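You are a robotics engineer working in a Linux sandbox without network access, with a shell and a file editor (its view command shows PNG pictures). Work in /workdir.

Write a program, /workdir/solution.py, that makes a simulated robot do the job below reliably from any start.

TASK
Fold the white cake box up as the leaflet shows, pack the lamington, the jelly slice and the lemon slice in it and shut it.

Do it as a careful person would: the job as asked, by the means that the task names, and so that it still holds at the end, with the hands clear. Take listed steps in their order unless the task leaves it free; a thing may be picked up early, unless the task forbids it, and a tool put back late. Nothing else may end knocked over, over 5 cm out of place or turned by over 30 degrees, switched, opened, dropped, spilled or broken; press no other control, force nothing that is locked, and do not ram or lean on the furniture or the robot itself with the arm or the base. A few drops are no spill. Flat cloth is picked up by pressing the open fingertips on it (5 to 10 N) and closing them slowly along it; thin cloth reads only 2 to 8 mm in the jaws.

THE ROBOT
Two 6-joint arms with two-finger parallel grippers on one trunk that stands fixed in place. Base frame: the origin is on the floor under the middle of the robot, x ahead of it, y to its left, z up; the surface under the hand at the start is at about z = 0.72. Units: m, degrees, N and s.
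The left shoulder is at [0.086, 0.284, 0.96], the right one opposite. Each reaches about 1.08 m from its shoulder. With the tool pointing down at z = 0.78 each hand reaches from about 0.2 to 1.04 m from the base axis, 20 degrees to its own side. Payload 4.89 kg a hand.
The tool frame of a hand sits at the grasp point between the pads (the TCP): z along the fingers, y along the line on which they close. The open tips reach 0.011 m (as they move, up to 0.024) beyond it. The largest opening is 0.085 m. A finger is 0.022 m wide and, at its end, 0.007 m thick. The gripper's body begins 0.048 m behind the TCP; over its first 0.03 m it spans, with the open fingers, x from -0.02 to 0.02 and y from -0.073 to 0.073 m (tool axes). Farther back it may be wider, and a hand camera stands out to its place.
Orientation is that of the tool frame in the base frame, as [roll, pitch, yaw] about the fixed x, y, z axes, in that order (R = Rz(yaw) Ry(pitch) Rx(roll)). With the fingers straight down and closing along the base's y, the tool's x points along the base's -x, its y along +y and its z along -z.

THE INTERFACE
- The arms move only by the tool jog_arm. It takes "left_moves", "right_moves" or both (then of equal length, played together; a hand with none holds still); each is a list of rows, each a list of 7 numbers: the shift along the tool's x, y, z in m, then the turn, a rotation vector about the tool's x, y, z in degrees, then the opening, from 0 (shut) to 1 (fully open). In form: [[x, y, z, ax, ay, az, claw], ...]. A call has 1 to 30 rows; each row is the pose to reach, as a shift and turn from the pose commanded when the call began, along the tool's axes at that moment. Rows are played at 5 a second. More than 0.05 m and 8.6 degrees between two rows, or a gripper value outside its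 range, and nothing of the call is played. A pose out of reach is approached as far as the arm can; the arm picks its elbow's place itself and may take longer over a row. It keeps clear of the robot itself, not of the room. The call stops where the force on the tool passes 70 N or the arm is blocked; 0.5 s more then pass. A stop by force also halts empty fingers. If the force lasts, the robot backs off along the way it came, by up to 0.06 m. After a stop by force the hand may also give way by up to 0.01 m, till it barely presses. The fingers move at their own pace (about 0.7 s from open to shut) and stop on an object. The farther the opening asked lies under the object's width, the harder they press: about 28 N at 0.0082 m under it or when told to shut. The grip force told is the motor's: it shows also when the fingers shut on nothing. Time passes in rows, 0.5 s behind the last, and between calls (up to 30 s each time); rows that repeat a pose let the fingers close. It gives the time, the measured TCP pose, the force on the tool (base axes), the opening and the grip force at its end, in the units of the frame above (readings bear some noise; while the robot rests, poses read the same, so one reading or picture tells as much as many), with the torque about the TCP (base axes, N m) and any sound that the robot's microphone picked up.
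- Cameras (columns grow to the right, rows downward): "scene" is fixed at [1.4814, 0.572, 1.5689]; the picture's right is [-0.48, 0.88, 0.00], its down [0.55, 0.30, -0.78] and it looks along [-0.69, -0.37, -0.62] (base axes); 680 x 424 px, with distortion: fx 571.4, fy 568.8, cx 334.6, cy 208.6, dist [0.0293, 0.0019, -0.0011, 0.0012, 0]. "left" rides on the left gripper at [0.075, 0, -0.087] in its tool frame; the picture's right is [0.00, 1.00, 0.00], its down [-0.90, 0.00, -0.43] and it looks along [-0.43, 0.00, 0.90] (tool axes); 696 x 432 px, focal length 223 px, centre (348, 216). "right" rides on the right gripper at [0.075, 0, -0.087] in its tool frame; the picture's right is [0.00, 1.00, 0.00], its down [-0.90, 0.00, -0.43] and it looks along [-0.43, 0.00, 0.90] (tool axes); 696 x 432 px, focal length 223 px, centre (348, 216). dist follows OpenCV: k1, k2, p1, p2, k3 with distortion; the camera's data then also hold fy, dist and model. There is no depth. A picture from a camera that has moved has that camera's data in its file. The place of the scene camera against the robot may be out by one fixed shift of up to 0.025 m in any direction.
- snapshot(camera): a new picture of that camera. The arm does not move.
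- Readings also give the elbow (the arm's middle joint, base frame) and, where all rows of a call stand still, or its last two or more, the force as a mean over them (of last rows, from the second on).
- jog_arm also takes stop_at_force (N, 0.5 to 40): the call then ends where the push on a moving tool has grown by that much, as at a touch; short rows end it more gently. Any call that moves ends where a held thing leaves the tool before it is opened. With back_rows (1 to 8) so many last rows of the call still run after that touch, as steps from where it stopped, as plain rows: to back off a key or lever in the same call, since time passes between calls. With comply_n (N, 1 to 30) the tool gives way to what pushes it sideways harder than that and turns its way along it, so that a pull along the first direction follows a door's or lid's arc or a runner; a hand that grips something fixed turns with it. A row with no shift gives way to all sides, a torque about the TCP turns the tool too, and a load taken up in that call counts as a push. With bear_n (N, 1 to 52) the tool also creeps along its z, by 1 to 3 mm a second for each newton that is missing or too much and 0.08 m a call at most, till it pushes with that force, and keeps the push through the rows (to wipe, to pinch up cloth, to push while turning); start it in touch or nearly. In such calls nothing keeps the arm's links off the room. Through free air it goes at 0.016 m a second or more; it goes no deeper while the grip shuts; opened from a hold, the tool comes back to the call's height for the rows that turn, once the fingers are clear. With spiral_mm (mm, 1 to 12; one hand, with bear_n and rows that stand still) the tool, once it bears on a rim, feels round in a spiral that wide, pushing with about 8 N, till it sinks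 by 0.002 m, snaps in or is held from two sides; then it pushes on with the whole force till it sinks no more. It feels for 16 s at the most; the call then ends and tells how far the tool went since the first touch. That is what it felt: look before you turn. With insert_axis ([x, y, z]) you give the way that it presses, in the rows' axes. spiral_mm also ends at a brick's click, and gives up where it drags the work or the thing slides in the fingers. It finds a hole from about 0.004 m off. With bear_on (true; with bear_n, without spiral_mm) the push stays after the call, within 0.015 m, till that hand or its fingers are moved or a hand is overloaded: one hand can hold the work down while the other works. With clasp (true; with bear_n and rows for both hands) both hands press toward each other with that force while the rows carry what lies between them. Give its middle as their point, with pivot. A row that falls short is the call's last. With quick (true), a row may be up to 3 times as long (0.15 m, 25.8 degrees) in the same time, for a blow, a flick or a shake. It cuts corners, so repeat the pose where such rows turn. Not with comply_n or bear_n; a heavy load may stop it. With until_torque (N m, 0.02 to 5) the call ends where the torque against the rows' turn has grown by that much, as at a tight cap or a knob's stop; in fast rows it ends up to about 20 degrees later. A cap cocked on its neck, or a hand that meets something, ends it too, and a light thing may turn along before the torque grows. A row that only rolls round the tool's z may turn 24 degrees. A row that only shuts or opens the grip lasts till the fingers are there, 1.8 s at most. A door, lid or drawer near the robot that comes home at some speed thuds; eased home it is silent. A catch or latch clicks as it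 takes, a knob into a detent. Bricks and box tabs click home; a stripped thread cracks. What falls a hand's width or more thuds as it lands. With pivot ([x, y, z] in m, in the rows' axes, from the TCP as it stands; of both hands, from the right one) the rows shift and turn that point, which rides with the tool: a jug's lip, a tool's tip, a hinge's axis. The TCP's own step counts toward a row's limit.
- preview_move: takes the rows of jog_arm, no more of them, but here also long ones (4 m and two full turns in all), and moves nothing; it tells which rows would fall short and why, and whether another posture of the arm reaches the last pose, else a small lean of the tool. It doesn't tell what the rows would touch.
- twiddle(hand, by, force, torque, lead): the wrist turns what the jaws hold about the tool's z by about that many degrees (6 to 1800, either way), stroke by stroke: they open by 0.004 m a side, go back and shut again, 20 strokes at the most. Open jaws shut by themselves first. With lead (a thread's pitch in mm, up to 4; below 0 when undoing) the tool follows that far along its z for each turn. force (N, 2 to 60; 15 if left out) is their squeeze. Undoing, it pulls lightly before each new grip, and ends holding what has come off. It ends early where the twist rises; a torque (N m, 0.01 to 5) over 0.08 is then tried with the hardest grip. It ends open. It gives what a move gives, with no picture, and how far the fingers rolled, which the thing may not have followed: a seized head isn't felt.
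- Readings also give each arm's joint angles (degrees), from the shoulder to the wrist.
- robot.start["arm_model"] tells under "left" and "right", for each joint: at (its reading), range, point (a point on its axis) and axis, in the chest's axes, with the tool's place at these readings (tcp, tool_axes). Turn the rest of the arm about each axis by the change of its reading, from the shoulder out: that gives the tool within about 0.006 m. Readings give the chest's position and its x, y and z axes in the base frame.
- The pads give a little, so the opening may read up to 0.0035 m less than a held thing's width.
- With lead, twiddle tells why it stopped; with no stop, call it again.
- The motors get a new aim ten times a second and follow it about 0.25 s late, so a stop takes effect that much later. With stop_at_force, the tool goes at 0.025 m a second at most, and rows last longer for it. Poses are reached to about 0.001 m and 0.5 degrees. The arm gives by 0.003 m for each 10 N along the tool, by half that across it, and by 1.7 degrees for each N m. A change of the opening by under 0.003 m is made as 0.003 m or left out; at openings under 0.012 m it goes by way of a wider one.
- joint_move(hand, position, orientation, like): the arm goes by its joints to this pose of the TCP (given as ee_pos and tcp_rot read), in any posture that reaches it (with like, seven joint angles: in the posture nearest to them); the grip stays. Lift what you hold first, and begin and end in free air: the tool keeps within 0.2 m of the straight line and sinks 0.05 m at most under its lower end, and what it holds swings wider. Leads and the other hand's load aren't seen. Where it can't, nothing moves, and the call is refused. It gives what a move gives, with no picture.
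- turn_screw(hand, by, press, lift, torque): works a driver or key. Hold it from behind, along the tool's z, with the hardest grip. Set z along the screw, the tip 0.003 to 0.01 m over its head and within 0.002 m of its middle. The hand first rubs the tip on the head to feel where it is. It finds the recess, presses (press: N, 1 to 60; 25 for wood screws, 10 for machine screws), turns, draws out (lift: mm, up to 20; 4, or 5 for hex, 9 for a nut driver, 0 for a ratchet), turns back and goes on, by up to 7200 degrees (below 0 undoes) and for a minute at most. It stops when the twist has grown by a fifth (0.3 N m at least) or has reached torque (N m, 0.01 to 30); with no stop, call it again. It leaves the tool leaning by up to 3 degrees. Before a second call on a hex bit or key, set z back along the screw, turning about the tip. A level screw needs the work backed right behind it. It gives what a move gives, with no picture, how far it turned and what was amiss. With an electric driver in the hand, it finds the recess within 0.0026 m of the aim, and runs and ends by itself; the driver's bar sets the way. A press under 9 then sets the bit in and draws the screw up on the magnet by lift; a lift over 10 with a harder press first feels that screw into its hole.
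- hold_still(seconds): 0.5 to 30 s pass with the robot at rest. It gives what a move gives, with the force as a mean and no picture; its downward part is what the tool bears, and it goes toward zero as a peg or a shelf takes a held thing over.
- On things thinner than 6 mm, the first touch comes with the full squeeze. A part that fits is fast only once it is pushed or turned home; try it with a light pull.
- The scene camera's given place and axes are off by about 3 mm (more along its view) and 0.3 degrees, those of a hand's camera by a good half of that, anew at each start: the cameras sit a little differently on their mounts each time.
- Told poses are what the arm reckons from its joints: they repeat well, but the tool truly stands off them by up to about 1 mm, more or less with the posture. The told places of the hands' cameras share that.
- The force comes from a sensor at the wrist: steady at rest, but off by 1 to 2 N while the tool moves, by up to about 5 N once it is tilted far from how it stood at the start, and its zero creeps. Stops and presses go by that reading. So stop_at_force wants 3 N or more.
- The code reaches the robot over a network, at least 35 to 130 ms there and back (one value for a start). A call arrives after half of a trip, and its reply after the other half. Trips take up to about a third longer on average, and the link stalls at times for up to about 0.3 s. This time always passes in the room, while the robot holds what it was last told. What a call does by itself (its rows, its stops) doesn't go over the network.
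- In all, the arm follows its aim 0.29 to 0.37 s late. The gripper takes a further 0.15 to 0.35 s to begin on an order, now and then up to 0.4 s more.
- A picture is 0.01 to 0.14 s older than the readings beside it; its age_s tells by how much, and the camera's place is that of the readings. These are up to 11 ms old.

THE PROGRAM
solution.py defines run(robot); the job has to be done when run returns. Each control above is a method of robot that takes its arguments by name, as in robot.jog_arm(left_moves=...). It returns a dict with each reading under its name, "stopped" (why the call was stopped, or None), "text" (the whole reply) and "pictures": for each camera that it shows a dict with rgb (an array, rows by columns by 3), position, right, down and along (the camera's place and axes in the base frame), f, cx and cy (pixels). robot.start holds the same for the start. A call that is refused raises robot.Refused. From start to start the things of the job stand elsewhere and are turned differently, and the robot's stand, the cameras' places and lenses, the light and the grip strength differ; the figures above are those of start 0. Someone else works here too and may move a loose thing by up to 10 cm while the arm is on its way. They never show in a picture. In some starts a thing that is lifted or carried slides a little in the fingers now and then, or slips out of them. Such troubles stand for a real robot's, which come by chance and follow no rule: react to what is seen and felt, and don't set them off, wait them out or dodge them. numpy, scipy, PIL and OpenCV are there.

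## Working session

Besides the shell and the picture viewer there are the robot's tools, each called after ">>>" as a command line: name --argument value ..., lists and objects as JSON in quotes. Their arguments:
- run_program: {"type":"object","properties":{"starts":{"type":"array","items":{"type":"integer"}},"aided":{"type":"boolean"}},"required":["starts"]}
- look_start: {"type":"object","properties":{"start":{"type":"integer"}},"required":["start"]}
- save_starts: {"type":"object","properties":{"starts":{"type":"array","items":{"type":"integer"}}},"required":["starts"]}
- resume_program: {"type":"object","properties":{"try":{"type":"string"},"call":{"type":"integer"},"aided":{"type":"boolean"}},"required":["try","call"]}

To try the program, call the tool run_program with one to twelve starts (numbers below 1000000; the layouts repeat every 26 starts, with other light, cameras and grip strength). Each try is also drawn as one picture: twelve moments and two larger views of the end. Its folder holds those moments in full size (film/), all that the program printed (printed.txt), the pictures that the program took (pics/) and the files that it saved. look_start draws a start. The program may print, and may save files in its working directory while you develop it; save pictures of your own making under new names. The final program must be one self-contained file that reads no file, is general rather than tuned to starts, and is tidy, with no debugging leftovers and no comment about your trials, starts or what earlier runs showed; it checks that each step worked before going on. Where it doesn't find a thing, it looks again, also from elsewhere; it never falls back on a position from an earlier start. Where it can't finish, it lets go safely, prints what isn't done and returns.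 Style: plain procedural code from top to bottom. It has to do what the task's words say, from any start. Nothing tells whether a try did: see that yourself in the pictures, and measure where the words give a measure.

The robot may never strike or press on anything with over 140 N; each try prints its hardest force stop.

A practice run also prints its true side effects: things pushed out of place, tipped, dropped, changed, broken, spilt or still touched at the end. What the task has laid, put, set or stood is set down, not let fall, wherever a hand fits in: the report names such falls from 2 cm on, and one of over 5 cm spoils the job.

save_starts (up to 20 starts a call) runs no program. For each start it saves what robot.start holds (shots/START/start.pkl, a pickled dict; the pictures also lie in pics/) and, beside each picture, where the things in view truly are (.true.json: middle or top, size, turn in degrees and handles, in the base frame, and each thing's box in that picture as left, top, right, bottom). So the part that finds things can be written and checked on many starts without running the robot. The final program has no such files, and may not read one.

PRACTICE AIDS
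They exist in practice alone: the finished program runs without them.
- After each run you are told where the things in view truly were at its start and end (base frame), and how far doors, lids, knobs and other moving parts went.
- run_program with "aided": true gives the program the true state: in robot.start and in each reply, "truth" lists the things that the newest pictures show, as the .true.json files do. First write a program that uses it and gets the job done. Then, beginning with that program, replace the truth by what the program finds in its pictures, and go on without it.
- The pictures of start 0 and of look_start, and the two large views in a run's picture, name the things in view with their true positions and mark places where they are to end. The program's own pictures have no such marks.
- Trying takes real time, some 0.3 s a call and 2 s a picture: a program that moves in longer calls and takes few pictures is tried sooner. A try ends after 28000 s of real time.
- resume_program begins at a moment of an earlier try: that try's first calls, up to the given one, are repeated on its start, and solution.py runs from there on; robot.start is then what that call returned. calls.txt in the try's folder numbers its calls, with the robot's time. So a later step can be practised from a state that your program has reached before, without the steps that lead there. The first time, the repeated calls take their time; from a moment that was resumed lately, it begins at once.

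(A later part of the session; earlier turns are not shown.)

```bash
cd /workdir && sed -n 8,150p runs/037_start0/printed.txt | cut -c1-200 | grep -v "edge\|travel dip" | head -110
```

```text
89 CHECKPOINT left side 43
89 left side choice 19 left (90, 20) hold [  9. -54.  30.] 315.0 [ 29. -13.]
96   see#27 lr   0.88/211 err(0.3,-0.1,0.1) 
104   see#28 l   1.00/76 err(0.3,0.3,0.2) 
113   lifted True [-0.8  9.5  2.3] box(0.9,-0.8,0.2) LS=39
128   pushed [-1.5  6.   8.6] box(1.8,-1.2,0.2) LBE=-27 LFE=-27 LS=146
140   see#29 r left side  0.99/143 own 1.00/23 = 85 err(-0.7,-0.2,-0.1) LS=85/85
140 CHECKPOINT right side 65
140 right side choice 8 right (-90, 20) hold [ 0. 54. 30.] 90.0 [-8. 21.]
145   see#31 lr   0.83/296 err(-0.6,2.0,0.1) 
153   see#32 r   1.00/89 err(0.8,1.6,-0.2) 
164   lifted True [ 0.1 -9.9  2.2] box(1.5,1.7,0.1) LBE=-12 LFE=-12 LS=85 RS=38
179   pushed [-1.8 -3.8  9.6] box(1.6,1.9,-0.1) LBE=-12 LFE=-12 LS=85 RBE=-22 RFE=-22 RS=144
196   see#33 l right side  1.00/212 own 1.00/23 = 84 err(0.6,0.9,0.2) RS=84/84
196 CHECKPOINT left front ear 90
196 left front ear choice 23 left (90, 12) hold [-45. -45.  29.] 270.0 [  4. -11.]
207   see#35 lr   0.80/292 err(-0.5,0.9,0.2) 
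214   see#36 l   0.76/122 err(-1.2,2.1,0.2) 
228   ear [ 0.3 -0.6 -0.5] box(-0.2,2.1,0.1) LBE=-12 LFE=149 LS=80 RBE=-8 RFE=-8 RS=84
240   see#37 r left front ear  1.00/89 own 1.00/13 = 85 err(-0.0,2.2,-0.4) LFE=85/85
240 CHECKPOINT right front ear 109
240 right front ear choice 16 left (90, 12) hold [-54.  40.  30.] 360.0 [-21.  -8.]
257   see#39 lr   0.72/146 err(-0.8,1.4,-0.0) LS=76/80
265   see#40 l   0.99/71 err(-1.0,1.5,0.1) LS=76/80
277   ear [ 0.8  0.6 -0.4] box(-0.7,1.8,-0.1) LBE=-12 LFE=85 LS=80 RBE=-8 RFE=154 RS=80
302   see#41 r right front ear  0.98/88 own 1.00/13 = 88 err(-0.7,-2.1,0.2) RFE=88/88
302 CHECKPOINT left back ear 130
302 left back ear choice 16 left (90, 12) hold [ 30. -39.  30.] 270.0 [  8. -21.]
307   see#43 lr   0.87/324 err(-0.3,0.6,0.2) 
315   see#44 l   0.85/158 err(0.5,1.7,0.5) 
328   ear [-0.5 -0.7  0.7] box(1.5,1.6,0.3) LBE=152 LFE=85 LS=82 RBE=-8 RFE=88 RS=79
343   see#45 l left back ear  0.96/78 own 0.85/13 = 87 err(0.0,1.4,0.0) LBE=87/86
343 CHECKPOINT right back ear 147
343 right back ear choice 13 right (180, 4) hold [45. 40. 27.] 0.0 [0. 0.]
354   see#47 lr   0.99/172 err(0.9,1.3,-0.0) 
362   see#48 r   1.00/84 err(0.1,1.1,-0.0) 
374   ear [-0.8  0.7  0.3] box(0.0,0.9,0.0) LBE=86 LFE=85 LS=81 RBE=153 RFE=88 RS=80
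392   see#49 l right back ear  0.97/89 own 1.00/13 = 87 err(-0.4,1.2,0.1) RBE=87/87
392 CHECKPOINT inner wall 167
392 inner wall choice 18 left 90 hold [-56.  -6.  30.] 225.0 [ -9. -20.]
398   see#51 lr   0.91/214 err(-1.7,0.8,0.0) 
406   see#52 l   0.91/96 err(-1.3,0.8,0.0) 
415   lifted True [9.3 0.9 2.8] box(-0.3,0.6,0.0) IW=21 LBE=86 LFE=85 LS=81 RBE=87 RFE=88 RS=79 WT=18
430   crease [98.2  0.3 17.8] [-0.6  0.4  2.8] 65 box(-0.2,1.0,0.2) IW=17 LBE=86 LFE=97 LS=81 RBE=87 RFE=97 RS=79 WT=146
433   creased [164.4   0.4  11.9] [-0.4  0.3 -0.4] 65 box(-0.0,0.9,0.1) IW=9 LBE=86 LFE=85 LS=81 RBE=87 RFE=88 RS=79 WT=83
444   lifted True [4.7 1.6 0.7] box(-0.0,0.9,0.1) FW=42 IW=9 LBE=86 LFE=85 LS=81 RBE=87 RFE=88 RS=79 WT=88
452   roll [94.2 -0.2 48.3] [ 1.7 -1.5 -1.7] 81 box(0.6,0.9,-0.1) FW=82 IW=8 LBE=86 LFE=96 LS=81 RBE=87 RFE=101 RS=79 WT=71
454   roll [93.1  0.2 47.2] [-0.2 -3.1 -1.8] 54 box(0.6,0.9,-0.1) FW=84 IW=8 LBE=86 LFE=92 LS=82 RBE=87 RFE=96 RS=80 WT=66
   >> ['stopped in row 11 (left hand): the held thing left the tool; the commanded pose is now the measured one']
458   roll [89.  -0.5 30.8] [ 0.1 -2.4  2.1] 36 box(0.6,0.9,-0.1) FW=89 IW=34 LBE=86 LFE=90 LS=90 RBE=87 RFE=91 RS=90 WT=97
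460   roll [89.   0.3 10.5] [-4.7  0.2  8.3] 26 box(0.8,0.8,0.1) FW=89 IW=62 LBE=86 LFE=90 LS=90 RBE=87 RFE=90 RS=90 WT=97
462   roll [90.4 -0.1  9.7] [-15.    0.8   5.2] 24 box(1.6,0.7,-0.1) FW=89 IW=70 LBE=86 LFE=90 LS=90 RBE=87 RFE=90 RS=90 WT=92
463   pinch [90.2 -0.2 10. ] [-14.6   2.4  13.1] 22 box(1.9,0.8,0.0) FW=89 IW=76 LBE=86 LFE=90 LS=90 RBE=87 RFE=90 RS=90 WT=88
476   see#53 l front wall  0.33/158 own 0.29/14 = 90 err(2.0,-1.5,-0.5) FW=90/51 IW=95/38 LFE=90/85 LS=90/87 RFE=90/87 RS=90/86 WT=85/75
476   see#53 l front wall SEARCH 0.34/139 own 0.07/14 = 90 err(-22.1,-2.0,0.1) FW=90/51 IW=95/38 LFE=90/85 LS=90/87 RFE=90/87 RS=90/86 WT=85/75
476   see#55 ls front wall  0.55/271 own 0.52/23 = 90 err(2.5,-1.4,-0.4) FW=90/51 IW=95/38 LFE=90/85 LS=90/87 RFE=90/87 RS=90/86 WT=85/75
476   see#55 ls front wall SEARCH 0.56/272 own 0.52/23 = 90 err(2.9,-1.5,-0.4) FW=90/51 IW=95/38 LFE=90/85 LS=90/87 RFE=90/87 RS=90/86 WT=85/75
483   see#56 r front wall  0.61/178 own 0.29/7 = 90 err(0.7,-0.9,-0.2) FW=90/51 IW=95/38 LFE=90/85 LS=90/87 RFE=90/87 RS=90/86 WT=85/75
483   see#56 r front wall SEARCH 0.33/174 own 0.14/7 = 90 err(0.6,-10.2,-2.2) FW=90/51 IW=95/38 LFE=90/85 LS=90/87 RFE=90/87 RS=90/86 WT=85/75
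483   see#58 rs front wall  0.63/321 own 0.40/15 = 90 err(0.5,1.3,0.2) FW=90/51 IW=95/38 LFE=90/85 LS=90/87 RFE=90/87 RS=90/86 WT=85/75
483   see#58 rs front wall SEARCH 0.63/321 own 0.87/15 = 90 err(1.0,3.1,0.6) FW=90/51 IW=95/38 LFE=90/85 LS=90/87 RFE=90/87 RS=90/86 WT=85/75
490   see#59 l front wall  0.64/176 own 0.29/7 = 90 err(-0.0,1.7,0.4) FW=90/51 IW=95/38 LFE=90/85 LS=90/87 RFE=90/87 RS=90/86 WT=85/75
490   see#59 l front wall SEARCH 0.64/176 own 0.29/7 = 90 err(-0.0,1.7,0.4) FW=90/51 IW=95/38 LFE=90/85 LS=90/87 RFE=90/87 RS=90/86 WT=85/75
490   see#61 ls front wall  0.70/327 own 0.67/21 = 90 err(0.4,1.8,0.4) FW=90/51 IW=95/38 LFE=90/85 LS=90/87 RFE=90/87 RS=90/86 WT=85/75
490 CHECKPOINT left wing 214
490 left wing choice 19 left (90, 20) hold [-234.  -49.   30.] 225.0 [-13. -29.]
497   see#63 lr   0.80/201 err(1.6,-0.4,-0.3) LS=90/87 RFE=90/87 RS=90/86
505   see#64 l   1.00/71 err(1.3,0.8,0.1) LS=90/87 RFE=90/87 RS=90/86
513   lifted True [-0.3 12.4  2.8] box(1.3,0.5,0.1) FW=51? IW=38? LBE=86 LFE=85 LS=87 LW=38 RBE=87 RFE=87? RS=86 WT=75?
527   pushed [0.1 2.8 2.2] box(1.3,0.5,0.1) FW=51? IW=38? LBE=86 LFE=85 LS=87 LW=158 RBE=87 RFE=87? RS=86 WT=75?
536   see#65 r left wing  0.61/140 own 1.00/22 = 93 err(-0.6,-2.9,-0.5) IW=95/38 LFE=90/85 LS=90/87 LW=93/92 RS=90/86
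536   see#65 r left wing SEARCH 0.61/140 own 1.00/22 = 93 err(-0.6,-2.9,-0.5) IW=95/38 LFE=90/85 LS=90/87 LW=93/92 RS=90/86
536   see#67 rs left wing  0.65/300 own 1.00/22 = 92 err(-0.1,0.8,0.1) IW=95/38 LFE=90/85 LS=90/87 LW=92/92 RS=90/86
536   see#67 rs left wing SEARCH 0.64/301 own 1.00/22 = 92 err(-0.1,0.8,0.1) IW=95/38 LFE=90/85 LS=90/87 LW=92/92 RS=90/86
544   see#68 r left wing  0.64/227 own 0.71/17 = 90 err(1.3,-0.3,0.0) IW=95/38 LFE=90/85 LS=90/87 LW=90/92 RS=90/86
544   see#68 r left wing SEARCH 0.58/245 own 0.41/17 = 90 err(-18.1,-0.3,0.0) IW=95/38 LFE=90/85 LS=90/87 LW=90/92 RS=90/86
544   see#70 rs left wing  0.64/397 own 0.76/17 = 90 err(1.4,-0.3,0.0) IW=95/38 LFE=90/85 LS=90/87 LW=90/92 RS=90/86
544   see#70 rs left wing SEARCH 0.64/397 own 0.76/17 = 90 err(1.4,-0.3,0.0) IW=95/38 LFE=90/85 LS=90/87 LW=90/92 RS=90/86
550   see#71 l left wing  0.85/143 own 0.80/15 = 91 err(1.5,0.5,-0.2) IW=95/38 LBE=90/86 LFE=90/85 LS=90/87 LW=91/92
550 CHECKPOINT right wing 242
550 right wing choice 8 left (90, 12) hold [-268.   40.   30.] 180.0 [-30. -11.]
563   see#73 lr   0.90/146 err(1.0,3.4,0.4) LS=90/87 RFE=90/87 RS=90/86
571   see#74 l   0.97/72 err(0.5,3.3,0.2) LS=90/87 RFE=90/87 RS=90/86
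580   lifted True [-1.  -8.7  0.4] box(1.2,5.9,0.7) FW=51? IW=38? LBE=86 LFE=85? LS=87 LW=92 RBE=87 RFE=87 RS=86 RW=37 WT=75?
594   pushed [-1.5 -0.5  3.6] box(1.2,5.9,0.7) FW=51? IW=38 LBE=86 LFE=85? LS=87 LW=92 RBE=87 RFE=87 RS=86 RW=153 WT=75?
619   see#75 l right wing  0.99/101 own 1.00/13 = 89 err(0.6,2.8,0.3) LS=90/87 RFE=90/87 RS=90/86 RW=89/89
619 CHECKPOINT flap 266
619 flap choice 21 right (90, 20) hold [-150.    0.   27.] 45.0 [0. 0.]
628   see#77 lr   0.66/149 err(0.2,0.5,0.1) IW=95/38 LS=90/87 RBE=91/87 RFE=90/87 RS=90/86
628   see#77 lr  SEARCH 0.65/150 err(0.2,0.5,0.1) IW=95/38 LS=90/87 RBE=91/87 RFE=90/87 RS=90/86
634   see#78 r   0.55/140 err(-0.4,-2.8,-0.4) IW=95/38 LFE=90/85 LS=90/87 RS=90/86
634   see#78 r  SEARCH 0.56/140 err(-0.4,-2.9,-0.5) IW=95/38 LFE=90/85 LS=90/87 RS=90/86
634   see#80 rs   0.63/322 err(0.0,0.8,0.1) IW=95/38 LFE=90/85 LS=90/87 RS=90/86
634   see#80 rs  SEARCH 0.63/322 err(0.0,0.7,0.1) IW=95/38 LFE=90/85 LS=90/87 RS=90/86
639   see#81 l   0.55/188 err(0.4,2.3,0.1) IW=95/38 LFE=90/85 LS=90/87 RFE=90/87 RS=90/86
639   see#81 l  SEARCH 0.53/199 err(-21.1,2.4,0.1) IW=95/38 LFE=90/85 LS=90/87 RFE=90/87 RS=90/86
639   see#83 ls   0.67/352 err(1.1,2.2,0.2) IW=95/38 LFE=90/85 LS=90/87 RFE=90/87 RS=90/86
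639   see#83 ls  SEARCH 0.67/359 err(2.4,2.2,0.1) IW=95/38 LFE=90/85 LS=90/87 RFE=90/87 RS=90/86
646   see#84 r   0.59/186 err(0.4,-0.4,-0.0) FW=90/51 IW=95/38 LS=90/87 RFE=90/87 RS=90/86
646   see#84 r  SEARCH 0.34/191 err(-21.4,-9.0,-2.0) FW=90/51 IW=95/38 LS=90/87 RFE=90/87 RS=90/86
646   see#86 rs   0.63/347 err(0.7,-0.2,0.0) FW=90/51 IW=95/38 LS=90/87 RFE=90/87 RS=90/86
646   see#86 rs  SEARCH 0.60/347 err(0.9,-0.3,0.0) FW=90/51 IW=95/38 LS=90/87 RFE=90/87 RS=90/86
653   see#87 l   0.63/200 err(0.4,1.9,0.1) FW=90/51 IW=95/38 LFE=90/85 LS=90/87 RFE=90/87 RS=90/86 WT=85/75
653   see#87 l  SEARCH 0.48/194 err(-25.2,2.0,0.1) FW=90/51 IW=95/38 LFE=90/85 LS=90/87 RFE=90/87 RS=90/86 WT=85/75
653   see#89 ls   0.67/340 err(0.9,1.9,0.1) FW=90/51 IW=95/38 LFE=90/85 LS=90/87 RFE=90/87 RS=90/86 WT=85/75
653   see#89 ls  SEARCH 0.66/337 err(1.1,1.9,0.1) FW=90/51 IW=95/38 LFE=90/85 LS=90/87 RFE=90/87 RS=90/86 WT=85/75
660   see#90 r   0.65/199 err(0.8,-0.7,-0.0) FW=90/51 IW=95/38 LFE=90/85 LS=90/87 RFE=90/87 RS=90/86 WT=85/75
660   see#90 r  SEARCH 0.65/199 err(0.8,-0.8,-0.1) FW=90/51 IW=95/38 LFE=90/85 LS=90/87 RFE=90/87 RS=90/86 WT=85/75
660   see#92 rs   0.62/327 err(0.9,1.1,0.4) FW=90/51 IW=95/38 LFE=90/85 LS=90/87 RFE=90/87 RS=90/86 WT=85/75
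660   see#92 rs  SEARCH 0.62/327 err(1.4,1.4,0.5) FW=90/51 IW=95/38 LFE=90/85 LS=90/87 RFE=90/87 RS=90/86 WT=85/75
```

```bash
cd /workdir && grep -h "roll\|pinch\|crease\|lifted\|heard\|>>" runs/024_start0/printed.txt | cut -c1-230 | tail -32; echo; grep -n "stopped\|>>" runs/037_start0/printed.txt | cut -c1-200; sed -n '/CHECKPOINT inner/,/pinch/p' runs/037_start0/printed.txt | grep edge; ls runs/024_start0 runs/037_start0 | grep -v keep
```

```text
   >> ['stopped in row 4 (left hand): the held thing left the tool; the commanded pose is now the measured one']
   >> ['stopped in row 3 (left hand): the held thing left the tool; the commanded pose is now the measured one']
   >> ['heard: click, click']
305  pinch [88.8  0.8  8.1] [ 2.  -0.7 -5.8] 9 28.1 box(0.9,0.1,0.3) FW=90 IW=99 WT=81

69:   >> ['stopped in row 11 (left hand): the held thing left the tool; the commanded pose is now the measured one']
412   edge 0.7 -5.4 [195.6   0.2   2.6] [12.   0.1 -0.4]
438   edge 0.6 -4.6 [141.   -0.1   1. ] [ 5.7 -0.4 -0.4]
440   edge 0.6 -7.4 [140.4  -0.1   1.5] [9.4 0.1 0. ]
441   edge 0.6 -8.8 [140.1  -0.    2.1] [11.5  0.5 -0.5]
runs/024_start0:
calls.txt
film
film.png
pics
printed.txt
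solution.py

runs/037_start0:
calls.txt
ck043.pkl
ck065.pkl
ck090.pkl
ck109.pkl
ck130.pkl
ck147.pkl
ck167.pkl
ck214.pkl
ck242.pkl
ck266.pkl
ck296.pkl
ck320.pkl
film
film.png
pics
printed.txt
solution.py
```

```bash
cd /workdir && tail -32 runs/024_start0/printed.txt | cut -c1-200; grep -n "def roll" -A62 runs/024_start0/solution.py | head -120; ls runs/0{25,26,27,28,29}_start0/printed.txt
```

```text
287 start [88.9 -0.  31.3] [-0.2 -0.5  4.3] 37 1.6 box(0.0,0.0,0.0) FW=89 IW=33 WT=98
289  close [88.6  0.5 18.1] [0.7 0.5 1.7] 42 3.5 box(0.0,0.0,0.0) FW=89 IW=41 WT=98
   >> ['stopped in row 4 (left hand): the held thing left the tool; the commanded pose is now the measured one']
292  close [88.3 -0.3 12.3] [ 2.3 -0.7 -1.1] 36 3.5 box(0.0,0.0,0.0) FW=89 IW=51 WT=98
   >> ['stopped in row 3 (left hand): the held thing left the tool; the commanded pose is now the measured one']
294  close [88.4 -0.2  9.8] [-0.9 -1.7  2.1] 31 1.2 box(0.0,0.0,0.0) FW=89 IW=56 WT=98
295  close [88.4  0.3  7.5] [-1.3 -1.1  2. ] 28 1.4 box(0.0,0.0,0.0) FW=89 IW=61 WT=98
296  close [88.5  0.3  7. ] [-5.5  1.1  3.1] 26 11.4 box(0.0,0.0,0.0) FW=89 IW=64 WT=96
298  close [88.7  0.4  7.2] [-5.9  0.5  1. ] 23 14.4 box(0.6,-0.2,0.0) FW=89 IW=78 WT=86
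300  close [89.   0.4  7.3] [-6.8  0.7  1.4] 20 16.9 box(0.6,-0.2,0.0) FW=89 IW=87 WT=80
302  close [88.8  0.2  7.5] [-7.5 -0.1  0.5] 15 16.3 box(0.7,-0.3,0.1) FW=89 IW=101 WT=72
   >> ['heard: click, click']
304  close [88.8  0.7  7.8] [ 1.4 -1.6 -3.5] 9 9.9 box(0.8,-0.1,0.2) FW=90 IW=99 WT=81
305  pinch [88.8  0.8  8.1] [ 2.  -0.7 -5.8] 9 28.1 box(0.9,0.1,0.3) FW=90 IW=99 WT=81
307  up [88.6  0.4 10.9] [ 0.1  2.9 -7.8] 9 27.8 box(0.8,-0.1,0.2) FW=90 IW=99 WT=81
308  up [88.8  0.1 14.6] [ -2.6   0.5 -11.4] 10 27.5 box(0.7,-0.3,0.1) BW=2 FW=90 IW=99 WT=81
311  down [88.8  0.2  7.9] [1.4 1.8 3.4] 9 28.2 box(0.8,-0.1,0.2) FW=90 IW=99 WT=82
313   open [98.3  0.2 16.7] [-0.2  0.2 -0.2] 30 0.2 box(0.8,-0.1,0.2) FW=90 IW=97 WT=82
321 box(-1.3,-0.5,-0.0) FW=90 IW=97 WT=82
619:def roll_paths(skew):
620-    """The ways of the fingers that crease the front wall's top, raise the wall, and turn the inner wall down."""
621-    pad = pad_poses("front wall", skew)
622-    crease = [pad(WALL + TOP + INNER + 6, 1.8)]
623-    crease += [pad(*on_inner_wall(*folds, INNER) - [2, 8.5]) for folds in
624-               ((0, 8, 6), (6, 13, 9), (12, 21, 12), (17, 32, 13), (18, 45, 14), (15, 60, 14))]
625-    crease += [pad(*on_inner_wall(*folds, radius)) for *folds, radius in
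626-               ((9, 78, 14, 42), (3, 98, 14, 41), (0, 118, 14, 39), (0, 138, 14, 37), (0, 150, 14, 37))]
627-    rise = [pad(WALL + 11, 1.8, 72)]
628-    rise += [pad(56 * cosd(a) + 2.5 * sind(a), max(1.8, 56 * sind(a) - 9), gap, lean) for a, gap, lean in
629-             ((14, 72, 3), (25, 72, 3), (37, 76, 5), (50, 80, 12), (62, 82, 22), (75, 82, 33), (86, 82, 42))]
630-    rise += [pad(5, 47, 54, 42)]
631-    down = []
632-    for fold, radius, lean in ((-35, 37, 39), (-20, 37, 29), (-5, 37, 18), (15, 37, 6), (30, 37, 0), (45, 37, 0), (60, 38, 0), (75, 39, 0), (86, 40, 0)):
633-        distance, height = on_inner_wall(90, 90, fold, radius)
634-        down.append(pad(2, height - (2 - distance) * np.tan(np.radians(lean)), (2 - distance) / cosd(lean), lean))
635-    return crease, rise, down
636-
637-
638:def roll_front_wall():
639-    def jobs():
640-        return [(0, skew, list(itertools.chain(*roll_paths(skew)))) for skew in (90, -90)]
641-
642-    def show(tag):
643-        note(tag, fingertip(hand, (0, S.last[hand + "_width"] * 500 * sind(skew))), force(hand), round(S.last[hand + "_width"] * 1000), truth_folds())
644-
645-    hand, skew = set_up(jobs, [(0, -50, 0), (2, -35, 0), (1, -45, 20), (1, -45, -20)], standing_card(), 35)
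646-    lift_edge(hand, "inner wall", INNER, skew)
647-    snap("scene")
648-    crease, rise, down = roll_paths(skew)
649-    for part in (crease[:3], crease[3:5], crease[5:7], crease[7:9], crease[9:]):
650-        stroke(hand, part)
651-        show("  crease")
652-    dwell(3)
653-    pad = pad_poses("front wall", skew)
654-    stroke(hand, [*crease[:6:-1], pad(WALL + 30, 35), pad(WALL + 25, 12)], step=12)
655-    show("creased")
656-    find_box()
657-    lift_edge(hand, "front wall", WALL + 4, skew, squeeze=13.0, clear=12.0)
658-    show("  let down")
659-    crease, rise, down = roll_paths(skew)
660-    for part in (rise[:4], rise[4:6], rise[6:8], rise[8:], *[[p] for p in down]):
661-        stroke(hand, part + part[-1:], step=5.0)
662-        snap("scene")
663-        show("  roll")
664-    play({hand: [pad(-3.4, 14, 0, 0)] * 5})
665-    show("  pinch")
666-    snap("scene"); snap(hand); snap(other(hand))
667-    play({hand: [pad(11.6, 16, 30, 0)] * 4})
668-    show("  open")
669-    snap("scene"); snap(hand); snap(other(hand))
670-
671-
672-def ear_path(sx, sy, angle, yaw, lean):
673-    """The fingertip's way round the crease of an ear, from outside till the ear lies at this angle."""
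674-    stand = S.folds[f"{SIDE[sy]} side"]
675-    centre = np.array([sx * EAR_X, sy * (HALF_Y + 12 / np.tan(np.radians(stand))), 13.0])
676-    path = []
677-    for a in np.linspace(-10, angle, 13):
678-        along, ahead = np.array([sx * cosd(a), -sy * sind(a), 0]), np.array([-sx * sind(a), -sy * cosd(a), 0])
679-        skew = bearing(ahead) - yaw
680-        tip = centre + 42 * along - (CARD / 2 + 11 * abs(cosd(skew)) + FINGER * abs(sind(skew))) * ahead
681-        if not path:
682-            path.append(pose_at(tip + 24 * heading(sy * 90), yaw, -lean * ahead))
683-        path.append(pose_at(tip, yaw, -lean * ahead))
684-    return path
685-
686-
687-def fold_ear(sx, sy, angle=130):
688-    name = f"{SIDE[sy]} {END[sx]} ear"
689-
690-    def jobs():
691-        return [(cost + yaw % 90 / 30, (yaw, lean), ear_path(sx, sy, angle, yaw, lean))
692-                for yaw in range(0, 360, 45) for cost, lean in ((0, 12), (4, 4))]
693-
694-    spots = [(0, -sx * 30, -sy * 30), (0, -sx * 40, 0), (0, 0, -sy * 35), (0, -sx * 45, -sy * 40), (0, sx * 20, -sy * 45), (0, -sx * 50, sy * 30)]
695-    hand, style = set_up(jobs, spots, standing_card({name: 90}), 25)
696-    path = ear_path(sx, sy, angle, *style)
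697-    glide([{hand: path[0]}])
698-    stroke(hand, path[:5], step=7.0)
699-    note("  ear early", force(hand), truth_folds())
700-    stroke(hand, path[5:], step=7.0)
runs/025_start0/printed.txt
runs/026_start0/printed.txt
runs/027_start0/printed.txt
runs/028_start0/printed.txt
runs/029_start0/printed.txt
```

```bash
cd /workdir && grep -h "stopped in\|stopped" runs/0*/printed.txt | sed 's/row [0-9]*/row N/; s/[0-9.]\+/#/g' | cut -c1-170 | sort | uniq -c | sort -rn | head; grep -h ">>" runs/0*/printed.txt | grep -v stopped | sed 's/[0-9.]\+/#/g' | cut -c1-170 | sort | uniq -c | sort -rn | head -20
```

```text
      8    >> ['stopped in row N (left hand): the held thing left the tool; the commanded pose is now the measured one']
      8    >> ["stopped in row N (left hand): the force on the tool changed by as much as was asked; the commanded pose now lies on the row's line, as far along as the tool got"]
      6    >> ['stopped in row N (left hand): the force on the tool changed by as much as w']
      3 stopped stopped in row N (left hand): the arm was blocked (forearm on something outside); the commanded pose is now the measured one
      3     raise Failed("a hand was stopped on its way: " + S#last["stopped"])
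      2 <run_path>#Failed: a hand was stopped on its way: stopped in row N (left hand): the force on the tool passed its limit at # N (the readings are from after the stop) (hand
      2 <run_path>#Failed: a hand was stopped at work: stopped in row N (left hand): the held thing left the tool; the commanded pose is now the measured one
      2    >> ['stopped in row N (right hand): the force on the tool changed by as much as ']
      2    >> ['stopped in row N (left hand): the force on the tool passed its limit at # N (the readings are from after the stop) (hand on the other arm); the commanded pose ']
      2    >> ["stopped in row N (right hand): the force on the tool changed by as much as was asked; the commanded pose now lies on the row's line, as far along as the tool got"
     35    >> ['stops so far: #, the hardest at # N']
     13    >> ['taken']
      5    >> ['right hand out of reach, approached as far as the arm can: row # (row #: joint # at its end (# is at the shoulder); short by # m and # degrees)']
      1    >> ['heard: click, click']
```

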